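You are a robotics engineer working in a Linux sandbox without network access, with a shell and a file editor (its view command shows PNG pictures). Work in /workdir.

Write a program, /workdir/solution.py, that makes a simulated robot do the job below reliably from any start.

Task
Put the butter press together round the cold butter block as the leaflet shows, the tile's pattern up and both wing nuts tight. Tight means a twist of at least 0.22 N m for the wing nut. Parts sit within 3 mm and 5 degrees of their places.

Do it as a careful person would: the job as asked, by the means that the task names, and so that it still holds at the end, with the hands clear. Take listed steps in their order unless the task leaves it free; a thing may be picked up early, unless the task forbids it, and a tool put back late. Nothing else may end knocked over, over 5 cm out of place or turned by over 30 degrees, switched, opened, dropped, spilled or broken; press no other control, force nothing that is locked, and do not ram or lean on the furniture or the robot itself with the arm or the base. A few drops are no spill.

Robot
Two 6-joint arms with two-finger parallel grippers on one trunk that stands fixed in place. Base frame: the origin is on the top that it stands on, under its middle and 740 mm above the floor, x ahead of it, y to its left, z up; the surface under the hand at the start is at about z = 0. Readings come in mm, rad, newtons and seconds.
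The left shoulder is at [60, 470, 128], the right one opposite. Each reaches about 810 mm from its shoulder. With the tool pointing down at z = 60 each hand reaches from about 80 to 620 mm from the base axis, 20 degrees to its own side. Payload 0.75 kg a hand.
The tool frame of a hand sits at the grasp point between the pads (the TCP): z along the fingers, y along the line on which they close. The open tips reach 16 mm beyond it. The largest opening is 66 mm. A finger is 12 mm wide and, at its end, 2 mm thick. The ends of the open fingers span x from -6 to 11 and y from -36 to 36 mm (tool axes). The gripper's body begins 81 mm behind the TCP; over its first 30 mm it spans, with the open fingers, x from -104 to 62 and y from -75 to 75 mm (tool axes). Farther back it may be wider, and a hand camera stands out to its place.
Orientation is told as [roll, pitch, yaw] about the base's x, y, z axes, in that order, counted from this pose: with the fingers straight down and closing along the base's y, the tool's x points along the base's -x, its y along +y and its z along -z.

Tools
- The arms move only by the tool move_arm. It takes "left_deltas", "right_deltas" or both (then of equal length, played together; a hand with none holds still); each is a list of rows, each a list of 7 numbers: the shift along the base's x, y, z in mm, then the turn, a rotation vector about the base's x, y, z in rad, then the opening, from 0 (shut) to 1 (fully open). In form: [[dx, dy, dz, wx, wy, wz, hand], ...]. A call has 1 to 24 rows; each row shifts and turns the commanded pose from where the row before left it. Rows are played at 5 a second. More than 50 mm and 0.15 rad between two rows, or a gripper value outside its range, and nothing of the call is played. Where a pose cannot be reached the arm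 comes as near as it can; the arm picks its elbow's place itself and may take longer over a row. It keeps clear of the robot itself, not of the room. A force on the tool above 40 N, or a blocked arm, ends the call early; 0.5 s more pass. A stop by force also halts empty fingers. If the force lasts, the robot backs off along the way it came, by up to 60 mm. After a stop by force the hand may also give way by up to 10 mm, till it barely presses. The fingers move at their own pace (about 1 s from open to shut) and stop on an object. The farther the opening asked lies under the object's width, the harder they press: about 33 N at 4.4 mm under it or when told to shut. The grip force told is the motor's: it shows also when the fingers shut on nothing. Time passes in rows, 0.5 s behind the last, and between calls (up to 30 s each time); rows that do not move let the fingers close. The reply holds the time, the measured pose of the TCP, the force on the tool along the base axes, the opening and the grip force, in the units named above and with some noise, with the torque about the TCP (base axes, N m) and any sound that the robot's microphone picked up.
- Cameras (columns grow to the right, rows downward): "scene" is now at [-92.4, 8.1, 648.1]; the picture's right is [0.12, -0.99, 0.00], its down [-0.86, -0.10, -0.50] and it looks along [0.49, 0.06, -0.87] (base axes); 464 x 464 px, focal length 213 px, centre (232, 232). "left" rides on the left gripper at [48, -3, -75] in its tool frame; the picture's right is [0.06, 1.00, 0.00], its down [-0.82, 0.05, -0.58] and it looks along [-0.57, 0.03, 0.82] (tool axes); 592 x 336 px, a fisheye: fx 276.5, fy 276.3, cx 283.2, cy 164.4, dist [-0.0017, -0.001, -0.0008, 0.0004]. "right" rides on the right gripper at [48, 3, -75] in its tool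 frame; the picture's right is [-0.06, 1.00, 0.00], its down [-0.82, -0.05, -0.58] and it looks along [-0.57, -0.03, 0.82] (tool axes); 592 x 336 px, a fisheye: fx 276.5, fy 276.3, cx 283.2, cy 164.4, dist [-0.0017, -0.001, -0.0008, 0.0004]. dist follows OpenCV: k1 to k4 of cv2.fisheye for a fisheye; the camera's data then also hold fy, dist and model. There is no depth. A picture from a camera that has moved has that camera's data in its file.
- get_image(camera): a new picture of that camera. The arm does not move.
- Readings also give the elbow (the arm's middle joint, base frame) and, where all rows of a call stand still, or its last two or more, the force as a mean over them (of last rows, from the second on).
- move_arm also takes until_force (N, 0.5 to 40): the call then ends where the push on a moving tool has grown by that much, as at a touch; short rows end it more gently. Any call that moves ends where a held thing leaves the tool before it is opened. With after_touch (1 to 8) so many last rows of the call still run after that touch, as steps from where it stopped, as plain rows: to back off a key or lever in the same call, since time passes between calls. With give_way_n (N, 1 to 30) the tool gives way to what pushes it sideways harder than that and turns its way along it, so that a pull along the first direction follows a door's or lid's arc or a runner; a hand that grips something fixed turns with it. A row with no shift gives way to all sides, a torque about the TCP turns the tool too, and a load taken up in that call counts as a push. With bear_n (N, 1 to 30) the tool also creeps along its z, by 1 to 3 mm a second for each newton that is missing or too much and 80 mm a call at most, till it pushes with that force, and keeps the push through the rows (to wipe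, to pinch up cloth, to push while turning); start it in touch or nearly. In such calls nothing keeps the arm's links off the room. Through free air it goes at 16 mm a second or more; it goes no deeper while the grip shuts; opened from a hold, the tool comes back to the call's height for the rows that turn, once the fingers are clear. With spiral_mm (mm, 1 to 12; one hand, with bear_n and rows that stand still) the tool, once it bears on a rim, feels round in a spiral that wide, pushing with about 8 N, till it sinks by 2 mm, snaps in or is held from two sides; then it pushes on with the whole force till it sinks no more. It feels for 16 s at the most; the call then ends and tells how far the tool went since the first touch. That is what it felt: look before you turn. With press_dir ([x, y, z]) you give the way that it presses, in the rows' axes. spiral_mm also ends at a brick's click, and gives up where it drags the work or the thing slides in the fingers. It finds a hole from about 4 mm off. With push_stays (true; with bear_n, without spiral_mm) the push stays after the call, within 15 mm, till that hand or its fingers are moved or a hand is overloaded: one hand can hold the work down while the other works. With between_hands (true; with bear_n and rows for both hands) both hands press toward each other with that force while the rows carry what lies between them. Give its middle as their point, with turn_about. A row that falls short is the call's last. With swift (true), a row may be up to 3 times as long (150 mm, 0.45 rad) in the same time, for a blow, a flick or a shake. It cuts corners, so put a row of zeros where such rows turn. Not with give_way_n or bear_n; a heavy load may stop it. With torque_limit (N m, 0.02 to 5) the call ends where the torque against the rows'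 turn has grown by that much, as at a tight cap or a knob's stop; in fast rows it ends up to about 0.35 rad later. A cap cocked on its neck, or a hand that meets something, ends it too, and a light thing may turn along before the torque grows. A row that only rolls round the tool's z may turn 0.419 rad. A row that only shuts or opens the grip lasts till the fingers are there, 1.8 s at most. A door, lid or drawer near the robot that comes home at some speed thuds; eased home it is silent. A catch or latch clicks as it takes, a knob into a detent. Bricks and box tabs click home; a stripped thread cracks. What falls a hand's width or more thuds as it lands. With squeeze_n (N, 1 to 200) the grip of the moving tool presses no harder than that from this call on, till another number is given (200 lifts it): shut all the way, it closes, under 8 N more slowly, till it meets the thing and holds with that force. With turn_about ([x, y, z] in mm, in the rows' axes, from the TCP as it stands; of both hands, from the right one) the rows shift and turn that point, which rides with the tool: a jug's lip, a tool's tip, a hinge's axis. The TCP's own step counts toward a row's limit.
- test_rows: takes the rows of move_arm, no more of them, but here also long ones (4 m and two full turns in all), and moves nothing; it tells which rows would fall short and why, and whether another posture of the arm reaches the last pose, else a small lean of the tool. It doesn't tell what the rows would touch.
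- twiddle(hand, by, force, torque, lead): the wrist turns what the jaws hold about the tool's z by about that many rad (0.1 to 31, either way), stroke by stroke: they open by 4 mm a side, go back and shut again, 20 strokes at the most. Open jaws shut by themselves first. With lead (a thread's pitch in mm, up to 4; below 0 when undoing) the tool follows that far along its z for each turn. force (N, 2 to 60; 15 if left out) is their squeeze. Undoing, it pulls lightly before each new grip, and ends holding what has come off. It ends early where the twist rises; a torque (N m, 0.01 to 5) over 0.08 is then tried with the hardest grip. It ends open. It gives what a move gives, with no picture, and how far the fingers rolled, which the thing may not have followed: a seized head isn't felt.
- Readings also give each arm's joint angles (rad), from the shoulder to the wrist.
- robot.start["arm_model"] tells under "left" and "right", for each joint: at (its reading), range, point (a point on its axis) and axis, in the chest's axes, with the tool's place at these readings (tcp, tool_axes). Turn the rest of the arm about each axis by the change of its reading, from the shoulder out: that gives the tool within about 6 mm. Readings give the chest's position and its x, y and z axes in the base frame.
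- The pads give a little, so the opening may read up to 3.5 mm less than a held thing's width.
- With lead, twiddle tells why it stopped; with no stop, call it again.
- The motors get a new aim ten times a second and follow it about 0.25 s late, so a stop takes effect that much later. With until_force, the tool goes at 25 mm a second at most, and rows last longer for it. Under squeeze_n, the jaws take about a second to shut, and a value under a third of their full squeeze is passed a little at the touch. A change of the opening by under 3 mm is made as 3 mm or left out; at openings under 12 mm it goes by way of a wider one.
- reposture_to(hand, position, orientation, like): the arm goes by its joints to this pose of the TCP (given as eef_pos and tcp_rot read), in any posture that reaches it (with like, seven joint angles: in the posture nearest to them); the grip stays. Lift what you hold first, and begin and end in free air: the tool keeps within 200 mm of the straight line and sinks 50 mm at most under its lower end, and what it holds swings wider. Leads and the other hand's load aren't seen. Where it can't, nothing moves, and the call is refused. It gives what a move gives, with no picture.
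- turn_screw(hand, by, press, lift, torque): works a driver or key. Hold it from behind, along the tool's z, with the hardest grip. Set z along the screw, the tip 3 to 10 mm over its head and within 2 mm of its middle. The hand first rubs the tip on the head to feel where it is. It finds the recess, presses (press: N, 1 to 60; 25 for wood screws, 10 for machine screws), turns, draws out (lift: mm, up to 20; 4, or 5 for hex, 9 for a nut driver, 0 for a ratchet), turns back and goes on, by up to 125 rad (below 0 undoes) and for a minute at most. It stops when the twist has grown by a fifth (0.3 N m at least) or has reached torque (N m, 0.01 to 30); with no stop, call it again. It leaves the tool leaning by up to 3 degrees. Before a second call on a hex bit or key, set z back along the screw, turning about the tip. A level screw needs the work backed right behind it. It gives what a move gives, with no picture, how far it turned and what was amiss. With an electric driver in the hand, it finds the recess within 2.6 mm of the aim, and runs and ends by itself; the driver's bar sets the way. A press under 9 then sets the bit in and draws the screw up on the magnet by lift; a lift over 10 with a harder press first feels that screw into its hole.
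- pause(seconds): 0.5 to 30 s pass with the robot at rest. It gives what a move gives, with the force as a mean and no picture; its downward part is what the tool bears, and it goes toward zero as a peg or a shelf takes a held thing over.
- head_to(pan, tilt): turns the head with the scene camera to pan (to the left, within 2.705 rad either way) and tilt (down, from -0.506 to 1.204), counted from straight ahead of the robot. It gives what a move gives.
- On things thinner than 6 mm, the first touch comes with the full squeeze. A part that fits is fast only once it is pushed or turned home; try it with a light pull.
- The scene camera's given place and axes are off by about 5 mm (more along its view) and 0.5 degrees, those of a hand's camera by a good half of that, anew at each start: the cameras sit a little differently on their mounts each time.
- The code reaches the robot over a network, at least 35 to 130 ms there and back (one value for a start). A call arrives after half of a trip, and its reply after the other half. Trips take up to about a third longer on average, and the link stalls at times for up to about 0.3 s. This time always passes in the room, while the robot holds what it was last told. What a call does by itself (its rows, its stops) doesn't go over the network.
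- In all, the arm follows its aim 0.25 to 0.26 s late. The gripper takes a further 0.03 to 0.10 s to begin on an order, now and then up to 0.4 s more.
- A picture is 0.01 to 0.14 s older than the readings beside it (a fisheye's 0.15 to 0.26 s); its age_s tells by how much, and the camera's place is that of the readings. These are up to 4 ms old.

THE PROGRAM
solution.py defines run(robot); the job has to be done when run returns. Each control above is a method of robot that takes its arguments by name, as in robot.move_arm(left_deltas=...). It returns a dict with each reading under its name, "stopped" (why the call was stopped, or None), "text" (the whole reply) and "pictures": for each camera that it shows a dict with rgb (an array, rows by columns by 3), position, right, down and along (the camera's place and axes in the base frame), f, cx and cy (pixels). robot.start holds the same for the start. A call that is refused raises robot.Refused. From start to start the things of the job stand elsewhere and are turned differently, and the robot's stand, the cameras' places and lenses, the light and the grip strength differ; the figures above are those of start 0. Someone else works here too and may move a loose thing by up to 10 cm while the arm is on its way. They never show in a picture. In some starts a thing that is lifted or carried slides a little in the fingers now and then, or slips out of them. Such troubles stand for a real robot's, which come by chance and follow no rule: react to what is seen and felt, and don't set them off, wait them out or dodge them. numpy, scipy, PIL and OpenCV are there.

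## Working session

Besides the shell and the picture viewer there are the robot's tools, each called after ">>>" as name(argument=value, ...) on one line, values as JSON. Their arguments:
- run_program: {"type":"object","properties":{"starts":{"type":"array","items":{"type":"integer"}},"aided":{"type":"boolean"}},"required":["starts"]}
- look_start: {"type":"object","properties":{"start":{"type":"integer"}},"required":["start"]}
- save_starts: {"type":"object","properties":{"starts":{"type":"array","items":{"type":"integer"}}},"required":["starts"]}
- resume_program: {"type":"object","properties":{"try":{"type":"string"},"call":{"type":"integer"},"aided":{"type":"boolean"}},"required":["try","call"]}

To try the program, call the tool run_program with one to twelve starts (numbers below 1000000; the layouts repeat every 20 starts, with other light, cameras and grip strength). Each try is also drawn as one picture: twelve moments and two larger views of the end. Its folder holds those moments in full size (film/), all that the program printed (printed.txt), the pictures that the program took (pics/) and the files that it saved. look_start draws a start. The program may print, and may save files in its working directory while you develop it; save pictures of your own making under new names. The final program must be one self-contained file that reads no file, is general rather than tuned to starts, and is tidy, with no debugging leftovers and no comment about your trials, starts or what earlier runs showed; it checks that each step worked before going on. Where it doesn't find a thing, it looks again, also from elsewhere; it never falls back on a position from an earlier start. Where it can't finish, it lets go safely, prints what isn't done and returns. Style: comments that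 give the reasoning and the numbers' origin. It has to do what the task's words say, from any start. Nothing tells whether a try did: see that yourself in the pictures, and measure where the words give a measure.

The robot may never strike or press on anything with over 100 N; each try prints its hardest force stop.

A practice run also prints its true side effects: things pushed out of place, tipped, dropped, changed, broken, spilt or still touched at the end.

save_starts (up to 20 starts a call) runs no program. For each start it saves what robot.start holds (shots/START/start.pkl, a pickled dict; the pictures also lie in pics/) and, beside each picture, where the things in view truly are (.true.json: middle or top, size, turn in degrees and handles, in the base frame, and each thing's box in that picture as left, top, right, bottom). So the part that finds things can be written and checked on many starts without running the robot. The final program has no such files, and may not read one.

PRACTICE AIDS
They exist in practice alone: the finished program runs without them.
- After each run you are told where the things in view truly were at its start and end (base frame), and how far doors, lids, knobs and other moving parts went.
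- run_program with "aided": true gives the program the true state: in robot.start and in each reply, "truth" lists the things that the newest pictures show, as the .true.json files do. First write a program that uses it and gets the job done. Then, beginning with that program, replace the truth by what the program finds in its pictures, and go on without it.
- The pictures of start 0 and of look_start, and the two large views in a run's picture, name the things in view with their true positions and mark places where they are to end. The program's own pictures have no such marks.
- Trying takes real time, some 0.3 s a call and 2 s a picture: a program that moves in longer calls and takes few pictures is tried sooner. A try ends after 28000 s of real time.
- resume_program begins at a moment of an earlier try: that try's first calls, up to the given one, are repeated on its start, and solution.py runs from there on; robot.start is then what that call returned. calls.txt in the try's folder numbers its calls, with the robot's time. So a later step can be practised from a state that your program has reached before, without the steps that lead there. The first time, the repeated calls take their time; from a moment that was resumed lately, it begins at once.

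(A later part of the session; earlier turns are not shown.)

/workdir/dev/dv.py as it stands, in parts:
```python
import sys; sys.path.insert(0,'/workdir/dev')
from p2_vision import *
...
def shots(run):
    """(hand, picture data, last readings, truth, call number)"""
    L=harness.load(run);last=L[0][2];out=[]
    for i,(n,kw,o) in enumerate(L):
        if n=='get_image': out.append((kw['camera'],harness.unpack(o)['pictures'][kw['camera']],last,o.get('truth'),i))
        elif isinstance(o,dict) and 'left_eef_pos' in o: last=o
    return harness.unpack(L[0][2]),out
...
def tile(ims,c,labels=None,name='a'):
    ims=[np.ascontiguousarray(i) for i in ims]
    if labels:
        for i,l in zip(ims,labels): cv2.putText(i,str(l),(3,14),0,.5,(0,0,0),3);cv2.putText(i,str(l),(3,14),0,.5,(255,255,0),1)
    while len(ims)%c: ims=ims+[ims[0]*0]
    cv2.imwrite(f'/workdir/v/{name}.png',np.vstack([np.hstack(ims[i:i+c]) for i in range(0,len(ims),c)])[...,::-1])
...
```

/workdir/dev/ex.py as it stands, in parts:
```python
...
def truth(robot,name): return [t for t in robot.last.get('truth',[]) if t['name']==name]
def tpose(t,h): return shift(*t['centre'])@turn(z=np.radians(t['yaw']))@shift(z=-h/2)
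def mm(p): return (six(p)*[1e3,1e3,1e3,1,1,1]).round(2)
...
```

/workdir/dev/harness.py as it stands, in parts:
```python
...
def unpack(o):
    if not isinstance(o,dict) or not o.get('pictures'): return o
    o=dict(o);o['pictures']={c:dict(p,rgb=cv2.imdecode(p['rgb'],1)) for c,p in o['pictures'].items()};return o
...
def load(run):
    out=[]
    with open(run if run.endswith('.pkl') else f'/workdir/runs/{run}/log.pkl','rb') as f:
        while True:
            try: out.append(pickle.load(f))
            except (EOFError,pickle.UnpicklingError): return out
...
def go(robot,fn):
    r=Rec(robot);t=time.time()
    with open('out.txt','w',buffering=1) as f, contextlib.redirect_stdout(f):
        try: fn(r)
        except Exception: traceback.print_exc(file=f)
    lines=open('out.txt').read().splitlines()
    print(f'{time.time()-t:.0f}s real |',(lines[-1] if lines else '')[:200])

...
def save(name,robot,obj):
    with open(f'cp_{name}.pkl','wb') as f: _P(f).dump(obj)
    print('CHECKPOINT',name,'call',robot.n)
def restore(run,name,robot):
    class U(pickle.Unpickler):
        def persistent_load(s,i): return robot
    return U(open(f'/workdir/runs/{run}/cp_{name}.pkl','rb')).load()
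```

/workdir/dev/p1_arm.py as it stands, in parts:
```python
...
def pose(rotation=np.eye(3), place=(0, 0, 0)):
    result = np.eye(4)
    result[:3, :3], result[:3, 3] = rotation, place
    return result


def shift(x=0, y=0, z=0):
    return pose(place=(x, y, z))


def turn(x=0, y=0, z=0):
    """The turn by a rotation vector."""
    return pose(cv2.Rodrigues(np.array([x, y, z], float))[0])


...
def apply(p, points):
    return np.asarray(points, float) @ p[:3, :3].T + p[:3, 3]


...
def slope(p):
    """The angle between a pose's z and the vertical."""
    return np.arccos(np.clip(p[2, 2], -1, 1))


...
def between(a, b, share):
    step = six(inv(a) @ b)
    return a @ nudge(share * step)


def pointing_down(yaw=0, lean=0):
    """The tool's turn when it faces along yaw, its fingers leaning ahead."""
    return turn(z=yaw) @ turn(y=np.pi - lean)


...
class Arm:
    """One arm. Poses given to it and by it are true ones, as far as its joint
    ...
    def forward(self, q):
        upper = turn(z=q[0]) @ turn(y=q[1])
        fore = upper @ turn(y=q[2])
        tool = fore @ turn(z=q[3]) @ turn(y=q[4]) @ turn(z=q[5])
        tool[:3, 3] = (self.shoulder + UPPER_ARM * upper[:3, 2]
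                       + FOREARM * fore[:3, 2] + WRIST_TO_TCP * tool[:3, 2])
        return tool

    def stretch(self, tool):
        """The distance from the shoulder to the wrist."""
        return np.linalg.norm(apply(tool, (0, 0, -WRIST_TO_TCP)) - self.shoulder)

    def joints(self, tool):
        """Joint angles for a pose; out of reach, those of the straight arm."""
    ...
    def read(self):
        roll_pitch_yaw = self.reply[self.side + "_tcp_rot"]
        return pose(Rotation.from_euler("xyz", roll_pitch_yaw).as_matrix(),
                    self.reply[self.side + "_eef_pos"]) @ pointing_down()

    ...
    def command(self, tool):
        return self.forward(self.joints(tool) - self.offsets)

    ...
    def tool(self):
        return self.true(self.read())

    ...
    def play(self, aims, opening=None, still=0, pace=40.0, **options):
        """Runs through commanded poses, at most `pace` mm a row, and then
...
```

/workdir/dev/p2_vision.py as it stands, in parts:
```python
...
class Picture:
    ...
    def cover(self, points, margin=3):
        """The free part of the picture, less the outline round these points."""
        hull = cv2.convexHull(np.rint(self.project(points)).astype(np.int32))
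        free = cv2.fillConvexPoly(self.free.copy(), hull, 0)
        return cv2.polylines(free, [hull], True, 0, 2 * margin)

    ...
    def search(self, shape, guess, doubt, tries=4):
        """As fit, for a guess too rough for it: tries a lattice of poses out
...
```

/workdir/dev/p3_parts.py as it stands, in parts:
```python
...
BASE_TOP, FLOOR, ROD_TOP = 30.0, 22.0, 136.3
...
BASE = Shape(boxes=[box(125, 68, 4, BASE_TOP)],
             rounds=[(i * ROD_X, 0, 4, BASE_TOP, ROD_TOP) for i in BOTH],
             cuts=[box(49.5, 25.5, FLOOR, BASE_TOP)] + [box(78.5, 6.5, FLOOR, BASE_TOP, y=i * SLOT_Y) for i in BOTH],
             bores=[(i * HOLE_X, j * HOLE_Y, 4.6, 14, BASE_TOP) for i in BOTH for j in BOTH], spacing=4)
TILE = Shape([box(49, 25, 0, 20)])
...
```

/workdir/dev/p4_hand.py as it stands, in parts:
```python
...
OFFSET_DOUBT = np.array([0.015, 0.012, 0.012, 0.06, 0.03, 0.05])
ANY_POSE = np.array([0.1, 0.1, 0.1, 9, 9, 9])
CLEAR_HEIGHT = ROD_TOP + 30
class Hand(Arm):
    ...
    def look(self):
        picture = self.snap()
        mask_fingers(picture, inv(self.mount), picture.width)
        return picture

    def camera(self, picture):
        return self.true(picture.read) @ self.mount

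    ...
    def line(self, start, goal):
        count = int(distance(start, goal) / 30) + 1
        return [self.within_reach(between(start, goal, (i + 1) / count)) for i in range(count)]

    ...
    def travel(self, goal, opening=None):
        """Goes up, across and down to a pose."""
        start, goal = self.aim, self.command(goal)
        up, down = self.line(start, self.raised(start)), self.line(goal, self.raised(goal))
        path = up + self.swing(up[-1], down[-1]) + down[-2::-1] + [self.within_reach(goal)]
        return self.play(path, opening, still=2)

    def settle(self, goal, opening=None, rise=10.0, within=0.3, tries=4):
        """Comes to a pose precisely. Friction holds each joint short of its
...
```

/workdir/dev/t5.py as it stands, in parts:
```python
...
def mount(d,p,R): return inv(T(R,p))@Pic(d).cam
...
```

```bash
cd /workdir && head -62 runs/009_start2/out.txt; echo; tail -48 runs/009_start33/out.txt | head -24
```

```text
right 4 [-0.   -3.31  6.46 14.13 -1.31 26.38] [ 0.75 -4.3   6.14  1.86  0.48 -0.04]
left 4 [ -0.     1.93  -8.24 -45.41  30.2    9.7 ] [-0.14  2.69  3.48 10.24  5.86 -0.53]
CHECKPOINT cal call 18
right goal [300. -10. 175.] 574.6799196074281
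   settle [-33.12   0.42   1.28   3.64  -0.92 -15.55]
   settle [-5.08  5.41  3.26  0.59 -0.37  2.37]
   settle [ 1.84 -1.61 -1.7  -0.14 -0.34  1.28]
  base 0.78 [-1.09  0.79 -3.44  1.58 -1.2   0.61]
   settle [ 1.84 -1.61 -1.7  -0.67  0.99 -1.22]
   settle [-3.16  5.38 -1.74  0.11  0.34  0.77]
  base 0.77 [-3.48  2.01 -4.68  1.34 -1.14  0.59]
   settle [-1.13  0.39  0.29  1.77  0.11 -0.95]
   settle [ 1.85 -8.61 -1.68 -0.97 -0.48 -0.72]
  base 0.77 [-1.23  0.69 -4.45  1.51 -1.14  0.43]
   down [-3.85  3.63  1.86  0.77  0.49 -0.39] [ 6.2 10.4  1.9]
   down [-3.86  3.64  2.02  1.33 -0.26  0.31] [3.8 7.2 1.6]
   down [-5.86  3.66  2.18  1.24  0.03 -1.19] [4.9 8.4 1.6]
   down [-5.89  3.67  0.33  1.37  0.12 -0.49] [ 5.7 10.3  1.5]
right goal [ 250. -300.  130.] 343.8504360295558
   settle [31.87 14.54  0.64  4.5   2.45 18.34]
   settle [-1.71  2.54  2.3   0.41  0.02 -0.31]
   settle [ 5.25  0.57 -2.59 -0.68  0.38  1.05]
   settle [-1.13 -2.46  0.33  0.24 -0.28 -0.79]
   settle [-4.72  1.54  2.3   0.2   0.02 -1.29]
   settle [ 3.66 -0.45 -0.64  0.09 -0.88  2.1 ]
   settle [-2.13  0.54  0.34  0.58 -1.07 -0.04]
   down [ 2.12 -2.58 -0.2   0.36 -0.44 -0.07] [0.  0.2 3.1]
   down [ 0.7  -1.61 -2.01  0.52 -0.63 -0.32] [ 0.8 -0.7  1.8]
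   down [ 1.9  -2.66 -0.89  0.34 -1.56 -0.09] [0.  0.1 1.3]
   down [ 1.89 -2.7  -0.74  0.32 -1.37  0.01] [ 1.2 -0.1  2.9]
left goal [300.  10. 175.] 574.6799196074281
   settle [ 28.1   -5.67 -14.23  -3.62   3.48 -12.65]
   settle [ 0.77  0.07 -0.14  1.25  0.53 -1.47]
   settle [-2.28  0.07 -1.14 -0.28 -0.54  0.  ]
  base 0.79 [-7.82 -2.5   0.83  1.82  0.51 -0.52]
   settle [ 2.62 -0.92 -3.14 -0.16 -0.25 -0.2 ]
   settle [ 0.97  2.05  3.87  0.02 -0.77  0.19]
  base 0.79 [-1.04 -1.81  0.88  1.77  0.21 -0.76]
   settle [-4.18  0.06  0.86  0.98  0.76  0.84]
   settle [ 4.87 -3.95  1.83  1.14 -0.75 -1.57]
  base 0.79 [-2.17 -3.07  0.9   2.08  0.11 -1.03]
   down [ 1.81 -7.   -8.39 -1.93  1.51  0.51] [  6.5 -11.    2.8]
   down [ 3.82 -6.97 -8.89 -2.05  1.4   0.21] [  5.8 -11.    2.6]
   down [ 1.82 -6.93 -9.4  -2.02  1.58  0.61] [ 5.1 -9.8  3.2]
   down [ 1.82 -6.9  -9.9  -2.04  1.46  0.41] [  6.  -10.1   2.8]
left goal [250. 300. 130.] 343.8504360295558
   settle [-29.33  24.64   1.27   5.11   0.58  19.07]
   settle [-2.21 -1.54 -1.01 -1.5  -0.88 -0.22]
   settle [ 2.57  4.41 -2.27  1.36  0.38 -0.8 ]
   settle [ 0.58 -1.59 -1.99  0.16  0.54  0.27]
   settle [-2.79  0.55  0.84 -0.51 -0.48 -0.56]
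   settle [-1.95  0.74  4.75 -0.36  1.41  0.85]
   settle [ 1.63  0.64  2.79  0.31 -1.44 -0.69]
   down [-1.56 -0.82 -3.26  0.32  0.41 -0.21] [ 0.7 -0.5  2. ]
   down [-1.48 -1.   -3.72 -0.06  0.62 -0.04] [ 0.  -0.4  1. ]
   down [-2.98 -1.09 -2.23  0.76 -0.5  -0.47] [-0.9 -1.7  2.5]
   down [-4.69 -1.23 -1.72  0.11 -0.2  -0.65] [ 0.9 -0.8  2.2]

   settle [ 4.44  3.78  2.24 -0.61 -0.77  0.71]
  base 0.76 [-5.54 -2.06  2.72  3.36 -2.72 -1.49]
   settle [-5.36 -5.14 -1.92 -0.12 -0.47 -0.76]
   settle [-0.56  3.79  2.24  0.15  1.    0.08]
  base 0.76 [-4.14 -1.35  3.33  3.19 -2.51 -1.79]
   down [-4.39  0.16 -2.78  0.34  0.15 -0.24] [4.9 9.9 2.8]
   down [-4.35  0.11 -3.39  0.52  0.02 -0.13] [5.4 9.  3. ]
   down [-6.31 -0.93 -4.02  0.54  0.41 -0.12] [5.4 9.7 2.2]
   down [-5.28  0.03 -4.59  0.63  0.19 -0.22] [5.1 9.9 2.1]
right goal [ 250. -300.  130.] 343.8504360295558
   settle [39.36 17.96 14.81  4.09  3.49 16.76]
   settle [-1.39 -0.4  -0.54 -1.03 -0.05  0.51]
   settle [ 0.28  1.52 -2.59  0.62  0.05 -0.48]
   settle [-1.06  1.68  1.35  0.38 -0.63  0.81]
   settle [-3.07 -4.31  1.6   0.8   0.16 -0.61]
   settle [ 4.44  3.79  4.23 -0.31  0.19  0.08]
   settle [-0.51 -7.67 -7.16 -0.51  1.08 -0.23]
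   down [ 5.11 -6.28  4.21 -0.01 -0.21  0.89] [ 0.8 -0.2  1.3]
   down [ 2.99 -3.18  2.52  0.63  0.41  0.57] [-0.4  1.1  1.8]
   down [ 2.88 -2.07  0.93  1.02  0.51  0.4 ] [ 1.  -0.8  1.7]
   down [ 2.61 -1.99 -1.61  0.96  0.56 -0.7 ] [0.  0.1 2.5]
left goal [300.  10. 175.] 574.6799196074281
   settle [ 17.83 -14.46  -1.11  -1.2    0.19 -13.32]
   settle [-2.41 -0.18  1.82  0.95  1.15 -1.11]
```

```bash
cd /workdir && cat > dev/t15.py <<'E'
from dv import *
from p1_arm import *
L=harness.load(sys.argv[1]);st=harness.unpack(L[0][2])
class R0: pass
rb=R0();rb.start=st;h=sys.argv[2];a=Arm(rb,h);cmd=a.read()
for i,(n,kw,o) in enumerate(L):
    if n=='move_arm' and h+'_deltas' in kw:
        for r in kw[h+'_deltas']: cmd=pose(turn(*r[3:6])[:3,:3]@cmd[:3,:3],cmd[:3,3]+r[:3])
        a.reply=o;q=a.joints(a.read());qc=a.joints(cmd)
        if int(sys.argv[3])<=i<=int(sys.argv[4]): print(i,len(kw[h+'_deltas']),o['t'],'q',(q*1e3).round(1),'cmd-q',((qc-q)*1e3).round(1))
E
python3 dev/t15.py 009_start2 right 18 48
```

```text
19 23 51.6 q [1093.4  829.6  623.   -28.9 1697.3 1160.1] cmd-q [ -3.6 -19.   15.4  14.7  -6.6   3.3]
20 7 53.7 q [1088.4  844.6  631.4  -27.7 1694.  1159.6] cmd-q [  1.4 -33.9   7.   13.6  -3.3   3.7]
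21 7 55.7 q [1091.8  818.3  617.1  -21.2 1706.9 1161. ] cmd-q [ -0.6 -39.   23.8  20.6 -17.5   6.5]
22 7 57.8 q [1089.4  811.8  632.1  -11.9 1694.8 1164.9] cmd-q [ -0.3 -40.2  30.1  18.2 -21.7   4.6]
24 7 60.1 q [1089.3  802.4  656.8  -11.9 1679.5 1165. ] cmd-q [  0.1 -31.9  11.5  16.  -10.3   2.9]
25 7 62.2 q [1091.7  810.5  636.1  -20.4 1694.  1166.2] cmd-q [ -1.8 -31.8  14.   22.4 -13.6   0.1]
27 7 64.5 q [1086.8  814.3  635.1  -14.9 1691.2 1160. ] cmd-q [  1.1 -35.5  17.4  23.3 -14.2   3.4]
28 7 66.6 q [1088.5  812.4  637.8   -5.4 1691.3 1164.8] cmd-q [  2.4 -37.1  17.7  14.4 -14.7   2. ]
30 3 68.1 q [1089.6  807.6  652.5   -9.2 1677.5 1165.6] cmd-q [  2.5 -36.   17.    9.6 -12.9  -0.4]
31 3 69.4 q [1090.   800.8  676.6   -9.2 1660.2 1166.2] cmd-q [  2.1 -31.2   6.3   9.6  -7.   -1. ]
32 3 70.6 q [1089.8  799.8  683.4   -8.4 1652.6 1166.1] cmd-q [  2.3 -31.9  12.6   8.8 -10.7  -0.9]
33 3 71.9 q [1090.1  798.5  698.1   -8.4 1639.2 1164.5] cmd-q [  2.  -32.1  10.6   8.8  -8.5   0.7]
34 20 76.6 q [ 878.4  -28.9 1896.  -188.6 1411.9 2374.4] cmd-q [ -5.8  -6.8  25.8   6.6 -36.9   8.3]
35 7 78.6 q [ 871.3  -30.4 1901.9 -188.1 1403.1 2381. ] cmd-q [  1.3  -5.3  19.9   6.  -28.1   1.7]
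36 7 80.7 q [ 841.     8.4 1928.2 -161.6 1348.7 2355.7] cmd-q [  1.6  -5.5  19.6   7.  -30.5   3.3]
37 7 82.7 q [ 847.7    4.9 1927.6 -164.1 1347.5 2367. ] cmd-q [ -4.4  -3.2  20.3  10.2 -31.1  -5.4]
38 7 84.8 q [ 838.1    7.3 1930.5 -158.9 1343.3 2354.4] cmd-q [ -1.   -3.1  18.1   8.3 -27.4  -1.7]
39 7 86.8 q [ 839.    10.6 1929.4 -159.1 1346.5 2353.8] cmd-q [  1.7  -6.7  17.    6.5 -26.9   2.9]
40 7 88.9 q [ 842.     5.5 1922.6 -162.9 1351.4 2358.6] cmd-q [  1.4  -5.   22.8   8.5 -31.5   2.7]
41 7 91.0 q [ 836.8    9.7 1925.6 -160.4 1348.3 2353.1] cmd-q [  6.2  -7.4  25.5   8.  -32.9   7.8]
42 3 92.2 q [ 844.    13.  1933.6 -161.2 1339.6 2362. ] cmd-q [  4.   -9.2  27.    7.8 -36.3   5.9]
43 3 93.5 q [ 845.1   15.6 1940.9 -161.7 1328.3 2362.9] cmd-q [  2.8  -7.6  26.4   7.9 -35.7   6.8]
44 3 94.7 q [ 846.7   18.2 1949.9 -161.8 1318.7 2367.3] cmd-q [  1.2  -6.1  24.    7.5 -36.8   4.1]
45 3 95.9 q [ 846.2   23.  1956.3 -162.4 1307.6 2368.6] cmd-q [  1.7  -6.4  24.1   7.5 -36.5   4.5]
46 24 101.4 q [ 108.6 -311.2 1764.4   -7.9 1715.2   81.4] cmd-q [-7.6 -6.9  0.9  1.  -6.4 -4.7]
47 1 102.3 q [ 108.1 -311.2 1763.7   -7.9 1715.9   80.9] cmd-q [-7.2 -6.9  1.6  1.  -7.1 -4.2]
```

```bash
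cd /workdir && cat > solution.py <<'E'
import sys; sys.path.insert(0,'/workdir/dev')
from ex import *
def main(robot):
    h=Hand(robot,'right')
    goal=shift(230,-5,150)@pointing_down(-.1);h.travel(goal)
    q=h.joints(goal);way=np.where(h.joints(shift(z=-10)@goal)-q<-0.001,-1,1);print(way,h.stretch(goal))
    def rep(name,path,still,n=7):
        Q=[];X=[]
        for i in range(n):
            h.play(path,still=still);Q.append((h.joints(h.read())-q)*1e3);X.append(mm(inv(goal)@h.read()))
        Q=np.array(Q[1:]);X=np.array(X[1:]);print(name,'mean',Q.mean(0).round(1),'sd',Q.std(0).round(1),'| sd',X.std(0))
    B=lambda k,r=10:shift(z=r)@h.forward(q-way*TAKE_UP*k)
    rep('P1',[B(1),B(1)]+[between(B(1),goal,s) for s in (.55,.85,1)],2)
    for i in range(3): h.reply=robot.pause(seconds=2);print(' pause',((h.joints(h.read())-q)*1e3).round(1))
    rep('P2',[B(1.5),B(1.5)]+[between(B(1.5),goal,s) for s in np.linspace(.1,1,10)],3)
    rep('P3',[B(1),B(1),B(1),goal],4)
    rep('P4',[h.forward(q+way*TAKE_UP*k*(-1)**i) for i,k in enumerate((1,.85,.7,.6,.5,.4,.3,.2,.1,0)) for _ in (0,1)],2)
    rep('P5',[B(1),B(1)]+[between(B(1),goal,s) for s in (.4,.6,.72,.8,.86,.9,.93,.96,.98,.99,1)],3)
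    rep('P6',[B(0,25),B(0,25)]+[between(B(0,25),goal,s) for s in (.3,.6,.85,1)],3)
    rep('P1',[B(1),B(1)]+[between(B(1),goal,s) for s in (.55,.85,1)],2,2)
    for i in range(16):
        h.play([h.forward(q+way*.001*(i+1))],still=2);print('step',i+1,((h.joints(h.read())-q)*way*1e3).round(1))
    print('done')
def run(robot): harness.go(robot,main)
E
```

```text
(no output)
```

>>> run_program(starts=[2])

```text
start 2: the program ran to its end; ended at 177 s after 65 calls; force stops 0; side effects: none; picture: runs/010_start2/film.png
truly, at the start (base frame, mm): butter press base middle [322.0, 1.0, 68.0], turned -177.0 degrees; pattern tile middle [220.0, -345.0, 17.0], turned -117.0 degrees; cold butter block middle [253.0, -163.0, 25.0], turned 32.0 degrees; long side board middle [256.0, 409.0, 40.0], turned -96.0 degrees; short end board middle [382.0, 428.0, 36.0], turned -96.0 degrees; spacer collar middle [515.0, -233.0, 12.0], turned 176.0 degrees; long side board middle [313.0, 403.0, 40.0], turned -96.0 degrees; short end board middle [381.0, 301.0, 36.0], turned -96.0 degrees; spacer collar middle [312.0, -278.0, 14.0], turned -62.0 degrees; red peg middle [461.0, 451.0, 39.0], turned 84.0 degrees; red peg middle [458.0, 415.0, 39.0], turned 84.0 degrees; red peg middle [454.0, 379.0, 39.0], turned 84.0 degrees; red peg middle [450.0, 344.0, 39.0], turned 84.0 degrees; plunger bar middle [370.0, -222.0, 23.0], turned -90.0 degrees; wing nut middle [445.0, -257.0, 17.0], turned -9.0 degrees; wing nut middle [445.0, -102.0, 17.0], turned -19.0 degrees
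truly, at the end (base frame, mm): butter press base middle [322.0, 1.0, 68.0], turned -177.0 degrees; pattern tile middle [220.0, -345.0, 17.0], turned -117.0 degrees; cold butter block middle [253.0, -163.0, 25.0], turned 32.0 degrees; long side board middle [256.0, 409.0, 40.0], turned -96.0 degrees; short end board middle [382.0, 428.0, 36.0], turned -96.0 degrees; spacer collar middle [515.0, -233.0, 12.0], turned 176.0 degrees; long side board middle [313.0, 403.0, 40.0], turned -96.0 degrees; short end board middle [381.0, 301.0, 36.0], turned -96.0 degrees; spacer collar middle [312.0, -278.0, 14.0], turned -62.0 degrees; red peg middle [461.0, 451.0, 39.0], turned 84.0 degrees; red peg middle [458.0, 415.0, 39.0], turned 84.0 degrees; red peg middle [454.0, 379.0, 39.0], turned 84.0 degrees; red peg middle [450.0, 344.0, 39.0], turned 84.0 degrees; plunger bar middle [370.0, -222.0, 23.0], turned -90.0 degrees; wing nut middle [445.0, -257.0, 17.0], turned -9.0 degrees; wing nut middle [445.0, -102.0, 17.0], turned -19.0 degrees
85s real | done
```

```bash
cd /workdir && cat runs/010_start2/out.txt
```

```text
[ 1  1  1  1 -1  1] 542.6260314433873
P1 mean [ -0.7   3.3  -6.6 -20.2  10.6  -1.5] sd [1.7 2.2 4.3 2.2 3.8 3.3] | sd [2.73 1.79 1.71 0.52 0.54 0.85]
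 pause [ -0.9   3.8  -5.4 -19.8  14.   -3.1]
 pause [ -0.5   3.9  -4.9 -19.8  13.4  -3.6]
 pause [ -0.5   5.6  -6.7 -19.3  15.7  -3.6]
P2 mean [ -3.4  -2.   -8.6 -20.5  11.2  -6.5] sd [1.1 3.2 4.7 2.9 3.7 3.2] | sd [2.47 2.75 2.6  0.49 0.47 1.07]
P3 mean [ -3.2   2.5 -14.3 -22.   15.2  -8.8] sd [ 2.5  7.5 13.   1.   7.2  2.9] | sd [1.64 0.95 1.38 0.95 1.79 0.99]
P4 mean [ -0.4  13.   -7.1 -21.2  17.2  -4.2] sd [2.3 4.4 4.8 1.5 1.9 1.9] | sd [1.8  1.51 1.66 1.18 0.92 0.99]
P5 mean [ -4.5   3.6 -16.6 -24.8  20.7  -7.9] sd [1.1 3.  1.1 1.1 2.  2.9] | sd [3.02 1.41 2.73 0.36 0.57 1.23]
P6 mean [ -0.7   9.9 -21.1 -22.6  19.9  -5.6] sd [0.3 2.  5.1 0.6 3.4 0.5] | sd [1.86 0.94 0.47 0.22 0.51 1.31]
P1 mean [ -7.1   6.5 -13.5 -23.4  13.2 -10.1] sd [0. 0. 0. 0. 0. 0.] | sd [0. 0. 0. 0. 0. 0.]
step 1 [ -5.6   7.7 -13.8 -23.4 -12.4  -6.7]
step 2 [ -4.3   7.6 -12.8 -23.4 -11.4  -5.4]
step 3 [ -1.6   8.8 -12.3 -23.9 -11.8  -4.6]
step 4 [ -0.9   8.3 -10.5 -23.9 -10.5  -2.8]
step 5 [  1.5   8.8  -6.1 -17.1  -7.4   0.3]
step 6 [  2.    9.5  -4.9 -17.5  -7.4   0.8]
step 7 [  2.7   9.   -3.3 -17.5  -6.4   1.6]
step 8 [  3.   13.7  -1.5 -15.6 -12.6   1.8]
step 9 [  4.4  14.4  -2.  -15.1 -10.6   3.2]
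step 10 [  6.4  14.2  -0.2 -16.5  -6.7   5.3]
step 11 [ 10.2  15.6   1.1 -16.5  -4.    9.2]
step 12 [ 10.2  14.8   5.7 -14.7  -1.6  10.1]
step 13 [ 11.4  15.    8.4 -15.    0.3  10.4]
step 14 [11.2 14.8 10.  -9.6  2.5 10.8]
step 15 [12.4 16.2  9.1 -9.1  0.8 12. ]
step 16 [14.  15.5 10.3 -9.   1.2 13.6]
done
```

```bash
cd /workdir && python3 - <<'E'
import sys; sys.path.insert(0,'/workdir/dev')
from dv import *
L=harness.load('010_start2')
q0=np.array(L[1][2]['right_joint angles'])
for i,(n,kw,o) in enumerate(L):
    if i>=2 and (i<13 or i>40): print(i,n[:5],o['t'],((np.array(o['right_joint angles'])-q0)*1e3).round().astype(int),o['right_eef_pos'],o['right_tcp_rot'],o['right_wrist_force'])
print(L[3][2]['text'])
E
```

```text
2 move_ 6.5 [0 0 0 1 1 0 2] [232.7, -4.1, 150.5] [-0.007, -0.016, -0.094] [0.4, 0.4, 1.7]
3 move_ 8.5 [-2 -9  0 19 -2 -6  4] [233.4, -7.4, 149.8] [-0.011, -0.019, -0.096] [1.7, 2.6, 1.8]
4 move_ 10.6 [ 0 -3  0 10 -4 -2  7] [233.2, -6.2, 150.1] [-0.012, -0.019, -0.1] [-0.3, -0.8, 0.8]
5 move_ 12.7 [-2 -7  0 19 -4 -7  7] [233.8, -7.2, 148.9] [-0.012, -0.019, -0.101] [2.3, 2.4, 1.8]
6 move_ 14.7 [-2 -3  0 10 -2  1  4] [233.5, -6.8, 150.4] [-0.014, -0.018, -0.098] [-1.0, -1.5, -0.1]
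7 move_ 16.8 [-4 -5  0  7 -4  3  2] [234.7, -7.0, 151.6] [-0.012, -0.019, -0.098] [1.2, 0.9, 1.6]
8 move_ 18.8 [ -6 -10   0  17   1  -6   0] [234.3, -7.5, 151.1] [-0.007, -0.014, -0.096] [0.6, 1.5, 2.5]
9 move_ 20.9 [-4 -7  0 15 -2  1  2] [233.8, -8.0, 150.1] [-0.016, -0.017, -0.097] [-1.1, -3.8, -0.4]
10 pause 23.5 [-2 -5  0 15 -2  1  2] [233.6, -8.0, 149.8] [-0.017, -0.016, -0.097] [-0.6, -3.1, 0.2]
11 pause 26.2 [-2 -5  0 14 -2  1  2] [233.4, -7.9, 149.6] [-0.017, -0.016, -0.096] [-1.1, -2.7, 0.4]
12 pause 28.8 [-2 -5  0 14 -2  1  2] [233.3, -7.9, 149.3] [-0.019, -0.015, -0.096] [0.3, -2.9, 0.5]
41 move_ 138.0 [-6  0  0 -7 -6 14 -2] [236.4, -6.5, 153.9] [-0.014, -0.021, -0.096] [1.0, 2.1, 2.3]
42 move_ 140.4 [-4  0  0 -4 -6  8 -2] [235.1, -6.1, 152.9] [-0.012, -0.021, -0.094] [1.4, 2.0, 2.3]
43 move_ 142.9 [-4  0  0 -2 -6  7  0] [235.1, -6.1, 151.7] [-0.012, -0.021, -0.094] [1.2, 1.1, 2.0]
44 move_ 145.4 [-2  0  0  5 -6  5  0] [234.4, -6.9, 149.3] [-0.017, -0.019, -0.094] [1.3, 4.8, 2.0]
45 move_ 147.8 [-2  2  0  0 -6  7  0] [234.7, -5.9, 150.4] [-0.016, -0.019, -0.094] [1.5, 1.8, 1.5]
46 move_ 150.3 [-2  2  0 -9 -4 14  0] [234.8, -5.9, 153.0] [-0.014, -0.019, -0.095] [0.9, 2.4, 2.8]
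47 move_ 152.7 [-2  4  0 -6 -4  8  0] [234.8, -5.2, 151.5] [-0.014, -0.019, -0.095] [1.3, 2.3, 1.3]
48 move_ 154.8 [-6  4  0 -9 -6 10 -3] [236.5, -5.6, 151.7] [-0.014, -0.021, -0.095] [-0.6, -2.8, 0.8]
49 move_ 156.8 [-9 -2  0  5 -6  1 -5] [237.8, -7.5, 150.9] [-0.012, -0.021, -0.096] [0.8, 1.9, 3.1]
50 move_ 158.1 [-7 -2  0  5 -6  0 -3] [237.2, -7.0, 150.4] [-0.012, -0.021, -0.098] [-0.1, -1.4, 2.3]
51 move_ 159.4 [-6 -2  0  7 -6  0 -2] [236.6, -6.8, 150.1] [-0.012, -0.021, -0.098] [2.4, 2.0, 1.9]
52 move_ 160.7 [-4  0  0  8 -6 -2  2] [235.4, -6.5, 149.4] [-0.014, -0.021, -0.096] [0.3, 1.1, 2.2]
53 move_ 161.9 [-2  0  0  8 -6 -2  2] [235.0, -6.5, 149.1] [-0.014, -0.021, -0.097] [1.1, 3.6, 1.4]
54 move_ 163.2 [ 0  0  0 14  0 -6  4] [232.5, -5.9, 147.5] [-0.014, -0.014, -0.098] [0.1, -0.4, 1.3]
55 move_ 164.4 [ 0  0  0 15  0 -6  5] [232.3, -6.1, 146.8] [-0.016, -0.014, -0.098] [1.2, 3.2, 2.5]
56 move_ 165.7 [ 1  0  0 15  1 -6  7] [231.9, -6.1, 146.6] [-0.016, -0.014, -0.098] [1.1, -0.1, 0.6]
57 move_ 166.9 [ 1  5  0 15  3  1  7] [230.9, -7.4, 143.7] [-0.028, -0.009, -0.098] [-1.2, -6.8, -1.7]
58 move_ 168.2 [ 3  5  0 15  3  0  9] [230.3, -6.6, 143.5] [-0.026, -0.009, -0.098] [1.9, 2.6, 1.3]
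59 move_ 169.4 [ 5  7  0 17  3 -4 11] [229.8, -6.0, 143.1] [-0.024, -0.011, -0.098] [1.3, 2.8, 1.6]
60 move_ 170.7 [ 8  7  0 21  3 -7 14] [228.1, -5.1, 142.0] [-0.024, -0.011, -0.098] [1.7, 4.1, 1.7]
61 move_ 171.9 [  8   7   0  24   3 -11  16] [227.6, -5.5, 141.0] [-0.025, -0.009, -0.099] [2.1, 2.5, 1.5]
62 move_ 173.2 [ 10   7   0  27   3 -13  16] [227.0, -5.5, 140.1] [-0.026, -0.009, -0.098] [1.3, 3.3, 2.0]
63 move_ 174.4 [ 10   7   0  27   8 -13  16] [226.1, -5.1, 139.7] [-0.024, -0.004, -0.099] [1.3, 1.6, 1.4]
64 move_ 175.6 [ 10   7   0  29   8 -13  18] [225.4, -5.0, 139.3] [-0.026, -0.003, -0.099] [2.4, 2.7, 1.7]
65 move_ 176.9 [ 12   7   0  29   8 -13  19] [224.6, -4.9, 139.3] [-0.026, -0.003, -0.099] [0.5, -1.0, 0.5]
t: 8.5
left_eef_pos: [339.5, 430.3, 319.3]
left_tcp_rot: [0.003, 0.017, 0.003]
left_wrist_force: [-0.5, 0.4, 0.1]
left_mean force: [-0.89, 0.28, -0.43]
left_torque: [-0.04, 0.0, -0.04]
left_gripper_width: 66.0
left_grip_force: 0.0
left_joint angles: [0.141, -0.202, 0.0, 1.485, -0.002, 1.876, 0.143]
left_elbow: [57.9, 470.0, 433.8]
right_eef_pos: [233.4, -7.4, 149.8]
right_tcp_rot: [-0.011, -0.019, -0.096]
right_wrist_force: [1.7, 2.6, 1.8]
right_mean force: [1.2, 2.0, 2.36]
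right_torque: [-0.06, 0.03, 0.07]
right_gripper_width: 66.0
right_grip_force: 0.1
right_joint angles: [1.22, 0.497, 0.0, 1.119, -0.019, 1.532, 1.318]
right_elbow: [127.0, -286.0, 362.9]
right joints allow a turn about the tool's z of: [1.745, -4.363]
chest position: [-0.1, -0.0, 128.0]
chest axes: [[1.0, 0.0, 0.0], [0.0, 1.0, 0.0], [0.0, 0.0, 1.0]]
head pan, tilt: [0.075, 1.091]
```

```bash
cd /workdir
cat >> dev/ex.py <<'E'
def nearest_turn(h,part,grip):
    """the part's pose, turned end for end if that suits the wrist"""
    c=[part@turn(z=a) for a in (0,np.pi)]
    return min(c,key=lambda p:abs(h.joints(p@grip)[5]-np.clip(h.joints(p@grip)[5],-1,1))+.01*abs(h.joints(p@grip)[5]))
def pick(h,sh,part,grip,opening=66,**kw):
    h.travel(shift(z=70)@part@grip,opening)
    p=h.look();F,sc,_=p.search(sh,inv(h.camera(p))@part,[.02,.02,.03,5,5,3]);part=h.camera(p)@F;print('seen',round(sc,2),part[:3,3],slope(part))
    h.settle(shift(z=25)@part@grip,within=1.2,tries=3)
    p=h.look();F,sc,_=p.fit(sh,inv(h.camera(p))@part,[.02,.02,.03,2,2,2]);part=h.camera(p)@F;print('seen',round(sc,2),part[:3,3],slope(part))
    h.play(h.line(h.aim,h.command(part@grip)),pace=10,still=2);print('at grip',mm(inv(part@grip)@h.tool))
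    h.play([],0,still=6,**kw);print('shut',h.width,h.reply[h.side+'_grip_force'],mm(inv(part@grip)@h.tool))
    h.held=sh;h.grip=inv(h.tool)@part
    h.play(h.line(h.aim,shift(z=40)@h.aim),pace=15,still=2)
    p=h.look();F,sc,_=p.search(sh,inv(h.mount)@h.grip,[.02,.04,.02,1.5,1.5,1.5]);print('held',round(sc,2),mm(inv(h.grip)@h.mount@F),mm(grip@h.mount@F));h.grip=h.mount@F
def measure(h,B):
    p=h.look();F,sc,_=p.fit(h.held,inv(h.mount)@h.grip,[.01,.03,.01,1,1,1]);d=mm(inv(h.grip)@h.mount@F);h.grip=h.mount@F
    p.free=p.cover(apply(F,h.held.points));F2,sc2,_=p.search(BASE,inv(h.camera(p))@B,[.01,.01,.01,2,2,2])
    print('  measure',round(sc,2),d,round(sc2,2));return h.camera(p)@F2
E
sed -i 's/^            print("   settle".*/            if VERBOSE: print("   settle", (miss * [1e3, 1e3, 1e3, 1, 1, 1]).round(2))  # DEV/; s/^ANY_POSE/VERBOSE = False  # DEV\nANY_POSE/' dev/p4_hand.py
cat > solution.py <<'E'
import sys; sys.path.insert(0,'/workdir/dev')
from ex import *
def main(robot):
    H,Bs=harness.restore('009_start2','cal',robot);h=H['right'];B=Bs['right']@turn(z=np.pi)
    h.travel(shift(230,-330,220)@pointing_down());h.look()
    grip=shift(0,0,20-11+16)@pointing_down(0,.19)@shift(x=-4)
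    part=nearest_turn(h,tpose(truth(robot,'pattern tile')[0],20),grip)
    pick(h,TILE,part,grip)
    at=lambda z,d=np.eye(4):B@d@shift(z=BASE_TOP+z)@inv(h.grip)
    rel=lambda:mm(inv(B@shift(z=BASE_TOP))@h.tool@h.grip)
    h.travel(at(30));B=measure(h,B);h.settle(at(5),within=1,tries=3);B=measure(h,B);print('hover',rel())
    harness.save('tile',robot,(H,B))
    rng=np.random.default_rng(0)
    for k in range(14):
        h.settle(at(3),within=1,tries=2);a=rel()
        h.play([shift(z=-(a[5]+5))@h.aim],pace=3,still=2);print('peck',a,'->',rel(),h.force)
        h.play([shift(z=(a[5]+5))@h.aim],pace=5)
        if k%4==3:h.settle(at(5),tries=1);B=measure(h,B)
    for off in ((1.2,0,0),(0,-1.2,0),(1.5,1.5,0),(0,0,.02),(-1,1,.012)):
        d=shift(off[0],off[1])@turn(z=off[2])
        h.settle(at(3,d),within=1,tries=3);B=measure(h,B);a=rel();t=h.reply['t']
        r=h.play([],still=4,bear_n=8,spiral_mm=3,press_dir=[0,0,-1]);print('spiral',a,'->',rel(),h.force,round(h.reply['t']-t,1),r,[l for l in h.reply['text'].split('\n') if not l.startswith(('left','right','chest','head','t:'))])
        h.aim=h.read();h.play([shift(z=20)@h.aim],pace=5,still=2);print(' up',rel())
    print('done')
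def run(robot): harness.go(robot,main)
E
```

```text
(no output)
```

>>> resume_program(try="009_start2", call=18, aided=true)

```text
start 2: the program ran to its end; ended at 310 s after 108 calls; force stops 0; side effects: bp tile is still touched; picture: runs/011_start2/film.png
truly, at the start (base frame, mm): butter press base middle [322.0, 1.0, 68.0], turned -177.0 degrees; pattern tile middle [220.0, -345.0, 17.0], turned -117.0 degrees; cold butter block middle [253.0, -163.0, 25.0], turned 32.0 degrees; long side board middle [256.0, 409.0, 40.0], turned -96.0 degrees; short end board middle [382.0, 428.0, 36.0], turned -96.0 degrees; spacer collar middle [515.0, -233.0, 12.0], turned 176.0 degrees; long side board middle [313.0, 403.0, 40.0], turned -96.0 degrees; short end board middle [381.0, 301.0, 36.0], turned -96.0 degrees; spacer collar middle [312.0, -278.0, 14.0], turned -62.0 degrees; red peg middle [461.0, 451.0, 39.0], turned 84.0 degrees; red peg middle [458.0, 415.0, 39.0], turned 84.0 degrees; red peg middle [454.0, 379.0, 39.0], turned 84.0 degrees; red peg middle [450.0, 344.0, 39.0], turned 84.0 degrees; plunger bar middle [370.0, -222.0, 23.0], turned -90.0 degrees; wing nut middle [445.0, -257.0, 17.0], turned -9.0 degrees; wing nut middle [445.0, -102.0, 17.0], turned -19.0 degrees
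truly, at the end (base frame, mm): butter press base middle [322.0, 1.0, 68.0], turned -177.0 degrees; pattern tile middle [310.0, 4.0, 41.0], turned -176.0 degrees; cold butter block middle [253.0, -163.0, 25.0], turned 32.0 degrees; long side board middle [256.0, 409.0, 40.0], turned -96.0 degrees; short end board middle [382.0, 428.0, 36.0], turned -96.0 degrees; spacer collar middle [515.0, -232.0, 12.0], turned 173.0 degrees; long side board middle [313.0, 403.0, 40.0], turned -96.0 degrees; short end board middle [381.0, 301.0, 36.0], turned -96.0 degrees; spacer collar middle [312.0, -278.0, 14.0], turned -62.0 degrees; red peg middle [461.0, 451.0, 39.0], turned 84.0 degrees; red peg middle [458.0, 415.0, 39.0], turned 84.0 degrees; red peg middle [454.0, 379.0, 39.0], turned 84.0 degrees; red peg middle [450.0, 344.0, 39.0], turned 84.0 degrees; plunger bar middle [370.0, -222.0, 23.0], turned -90.0 degrees; wing nut middle [443.0, -257.0, 17.0], turned -10.0 degrees; wing nut middle [441.0, -102.0, 17.0], turned -21.0 degrees
265s real | done
```

```bash
cd /workdir && ls runs | tail -2; cat runs/011*/out.txt
```

```text
010_start2
011_start2
seen 0.88 [ 220.11 -342.31    2.94] 0.10010524377211664
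seen 0.73 [ 218.91 -343.68    3.17] 0.0916376618919702
at grip [-8.88  2.04 -3.45 -0.45  2.42  0.67]
shut 49.2 33.7 [-5.06 -0.66  3.51  0.78  1.81  1.3 ]
held 0.77 [-28.67  -9.42 -13.31   3.33  -0.21  -3.48] [-34.3   -8.84 -10.78   3.84  -2.18  -2.04]
  measure 0.71 [-1.85  9.43  2.89  0.94  0.04 -0.24] 0.64
  measure 0.82 [-0.05  2.34  0.46 -0.2  -0.08  0.24] 0.77
hover [ 5.22  3.18 -3.41  0.01  0.34  4.09]
CHECKPOINT tile call 17
peck [-1.58  1.96 -1.8   0.86 -1.49  2.99] -> [-3.55  1.8   3.55 -0.18 -0.99 -4.6 ] [-0.8 -0.7  2.5]
peck [ 1.39  0.04 -2.3   0.76 -0.7   1.49] -> [ 2.4  -1.99 -1.36  0.74 -0.58 -4.61] [0.3 1.1 2.2]
peck [-3.6   1.87  1.69 -1.96 -0.3  -0.41] -> [ 0.35 -0.01  0.37 -1.97  0.31 -1.81] [1.5 0.7 2.6]
peck [-4.5  -2.11  0.54 -2.42  0.39  1.58] -> [-4.53 -0.19  4.4  -2.2   1.29 -3.8 ] [-0.8 -0.1  2.5]
  measure 0.82 [ 5.86  0.53 -0.07  0.03  0.04  0.01] 0.8
peck [-4.73  0.99 -0.99 -0.92  1.33  1.91] -> [-0.77 -0.94 -0.42 -0.31  2.11 -2.89] [0.7 0.6 0.7]
peck [-7.57 -0.18  2.32  0.41 -0.92  0.31] -> [-0.65 -2.97  1.56  1.09  1.04 -2.29] [0.8 0.6 1.4]
peck [-2.72  2.01  1.43 -0.07 -0.87  4.7 ] -> [-2.74  1.91  4.09 -0.22 -0.46 -4.98] [1.2 1.2 4.9]
peck [-2.66 -0.96  1.45  0.04  1.44  4.2 ] -> [-0.65 -2.99  4.52  0.41  2.98 -4.78] [1.6 2.7 5.8]
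  measure 0.89 [-16.19  -7.69  -1.54  -0.93  -0.23   0.06] 0.79
peck [ 2.89  1.82 -1.97 -0.74 -0.81  4.06] -> [ 0.89  1.68 -0.69 -0.92 -0.96 -5.73] [-1.3 -3.7  2.3]
peck [14.98 -8.86 -0.68  2.37  1.37  6.73] -> [11.97 -9.02 -1.63  2.97  2.56 -5.94] [ 0.1 -0.1  3.4]
peck [-3.06  3.66 -1.03 -1.39 -0.84  3.86] -> [-3.08  1.61 -1.37 -1.98 -0.21 -5.03] [-0.2  0.3  2.6]
peck [-2.81 -5.35  0.85 -0.28  0.01  2.64] -> [-0.85 -5.37  2.96 -0.14  0.45 -4.74] [0.5 1.5 1.6]
  measure 0.89 [-1.68  1.57  0.88  0.09 -0.02 -0.05] 0.74
peck [-1.87  1.06  2.66  1.62  1.01  2.91] -> [ 0.08 -0.93  0.72  1.01  1.19 -4.28] [0.7 0.6 1.3]
peck [-6.91  3.89  1.57 -0.9  -1.62 -0.09] -> [-6.91  3.84  3.47 -0.53 -0.83 -3.68] [-1.2 -2.   0.6]
  measure 0.89 [ 0.2  -0.58 -0.07 -0.04 -0.01  0.01] 0.8
spiral [-4.87  0.88 -3.33  0.58 -1.32  3.69] -> [-3.99  1.81 -5.61  0.36 -2.07 -8.79] [-4.1 -8.  10. ] 18.2 None ['the right tool went since the first touch: [-0.6, -1.1, -2.6]']
 up [-18.16  17.3    4.23  -3.31  -2.77  -6.75]
  measure 0.78 [ 5.97 43.19  4.11  2.75  0.04  0.11] 0.81
spiral [ 2.99 44.92  3.06  1.12 -1.15  0.1 ] -> [ 3.12 39.89 -4.29  1.76 -1.52 -8.68] [-1.9 -4.7  9.8] 18.2 None ['the right tool went since the first touch: [0.2, -0.4, -2.2]']
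 up [-7.22 57.59  6.05 -0.6  -2.63 -3.59]
  measure 0.69 [16.32  7.28 -0.99  0.47  0.11  0.76] 0.75
spiral [11.76 -0.38 -0.71  3.03 -0.48  4.19] -> [ 7.82  1.4   2.92  2.56 -1.58 -7.59] [-4.9 -9.3 10. ] 18.1 None ['the right tool went since the first touch: [-0.5, -0.7, -2.2]']
 up [-6.29 19.    5.01  0.53 -2.51 -4.91]
  measure 0.71 [ 7.26 44.29  6.26 -0.41  0.17  0.19] 0.73
spiral [ 6.17 38.68 23.98  0.18 -0.41  3.37] -> [-1.47 42.54 -4.35  1.2  -1.59 -7.62] [0.7 1.  9.4] 18.2 None ['the right tool went since the first touch: [0.5, -2.0, -3.5]']
 up [-13.37  52.33  -7.17  -3.33  -2.49  -4.73]
  measure 0.68 [12.31 12.89  9.7   0.33  0.1   0.52] 0.74
spiral [16.15 12.22 25.76 -1.28  1.96  6.53] -> [19.16 -1.78 20.22 -1.47  6.1  -7.49] [-2.4 -6.4 11.4] 18.4 None ['the right tool went since the first touch: [-0.5, 3.4, -1.6]']
 up [-2.32 14.64 20.   -5.04  1.63 -6.74]
done
```

```bash
cd /workdir && cat > dev/pv.py <<'E'
"""python3 dev/pv.py run i j k ... : pictures of a run, rotated"""
from dv import *
st,S=shots(sys.argv[1]);idx=[int(a) for a in sys.argv[2:] if a.lstrip('-').isdigit()] or range(len(S))
s=float(os.environ.get('S',1));c=int(os.environ.get('C',3))
print(len(S),'pictures')
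tile([cv2.resize(S[i][1]['rgb'][::-1,::-1],None,fx=s,fy=s,interpolation=cv2.INTER_CUBIC if s>1 else cv2.INTER_AREA) for i in idx],c,[f'{i} call {S[i][4]}' for i in idx])
E
python3 dev/pv.py 011_start2 1 2 3 4 5 6 8 10 13; python3 - <<'E'
import sys; sys.path.insert(0,'/workdir/dev')
from dv import *
st,S=shots('011_start2')
for s in S: print(s[4],[(t['centre'],t['yaw'],t['tilt']) for t in s[3] if 'tile' in t['name'] or 'base' in t['name']])
E
```

```text
14 pictures
2 [([322.0, 1.0, 68.0], -177.0, 0), ([220.0, -345.0, 17.0], -117.0, 9)]
4 [([322.0, 1.0, 68.0], -177.0, 0), ([220.0, -345.0, 17.0], -117.0, 9)]
7 [([322.0, 1.0, 68.0], -177.0, 0), ([220.0, -345.0, 17.0], -117.0, 9)]
11 [([322.0, 1.0, 68.0], -177.0, 0), ([215.0, -346.0, 50.0], -117.0, 7)]
14 [([322.0, 1.0, 68.0], -177.0, 0), ([321.0, 0.0, 67.0], -176.0, 4)]
17 [([322.0, 1.0, 68.0], -177.0, 0), ([318.0, 3.0, 50.0], -177.0, 3)]
35 [([322.0, 1.0, 68.0], -177.0, 0), ([319.0, 2.0, 52.0], -177.0, 2)]
53 [([322.0, 1.0, 68.0], -177.0, 0), ([320.0, 1.0, 49.0], -177.0, 2)]
70 [([322.0, 1.0, 68.0], -177.0, 0), ([319.0, 3.0, 52.0], -177.0, 0)]
82 [([322.0, 1.0, 68.0], -177.0, 0), ([320.0, 1.0, 50.0], -177.0, 0)]
88 [([322.0, 1.0, 68.0], -177.0, 0), ([318.0, 1.0, 46.0], -177.0, 3)]
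94 [([322.0, 1.0, 68.0], -177.0, 0), ([318.0, 2.0, 49.0], -177.0, 1)]
100 [([322.0, 1.0, 68.0], -177.0, 0), ([316.0, 2.0, 48.0], -175.0, 3)]
106 [([322.0, 1.0, 68.0], -177.0, 0), ([314.0, 4.0, 51.0], -175.0, 2)]
```

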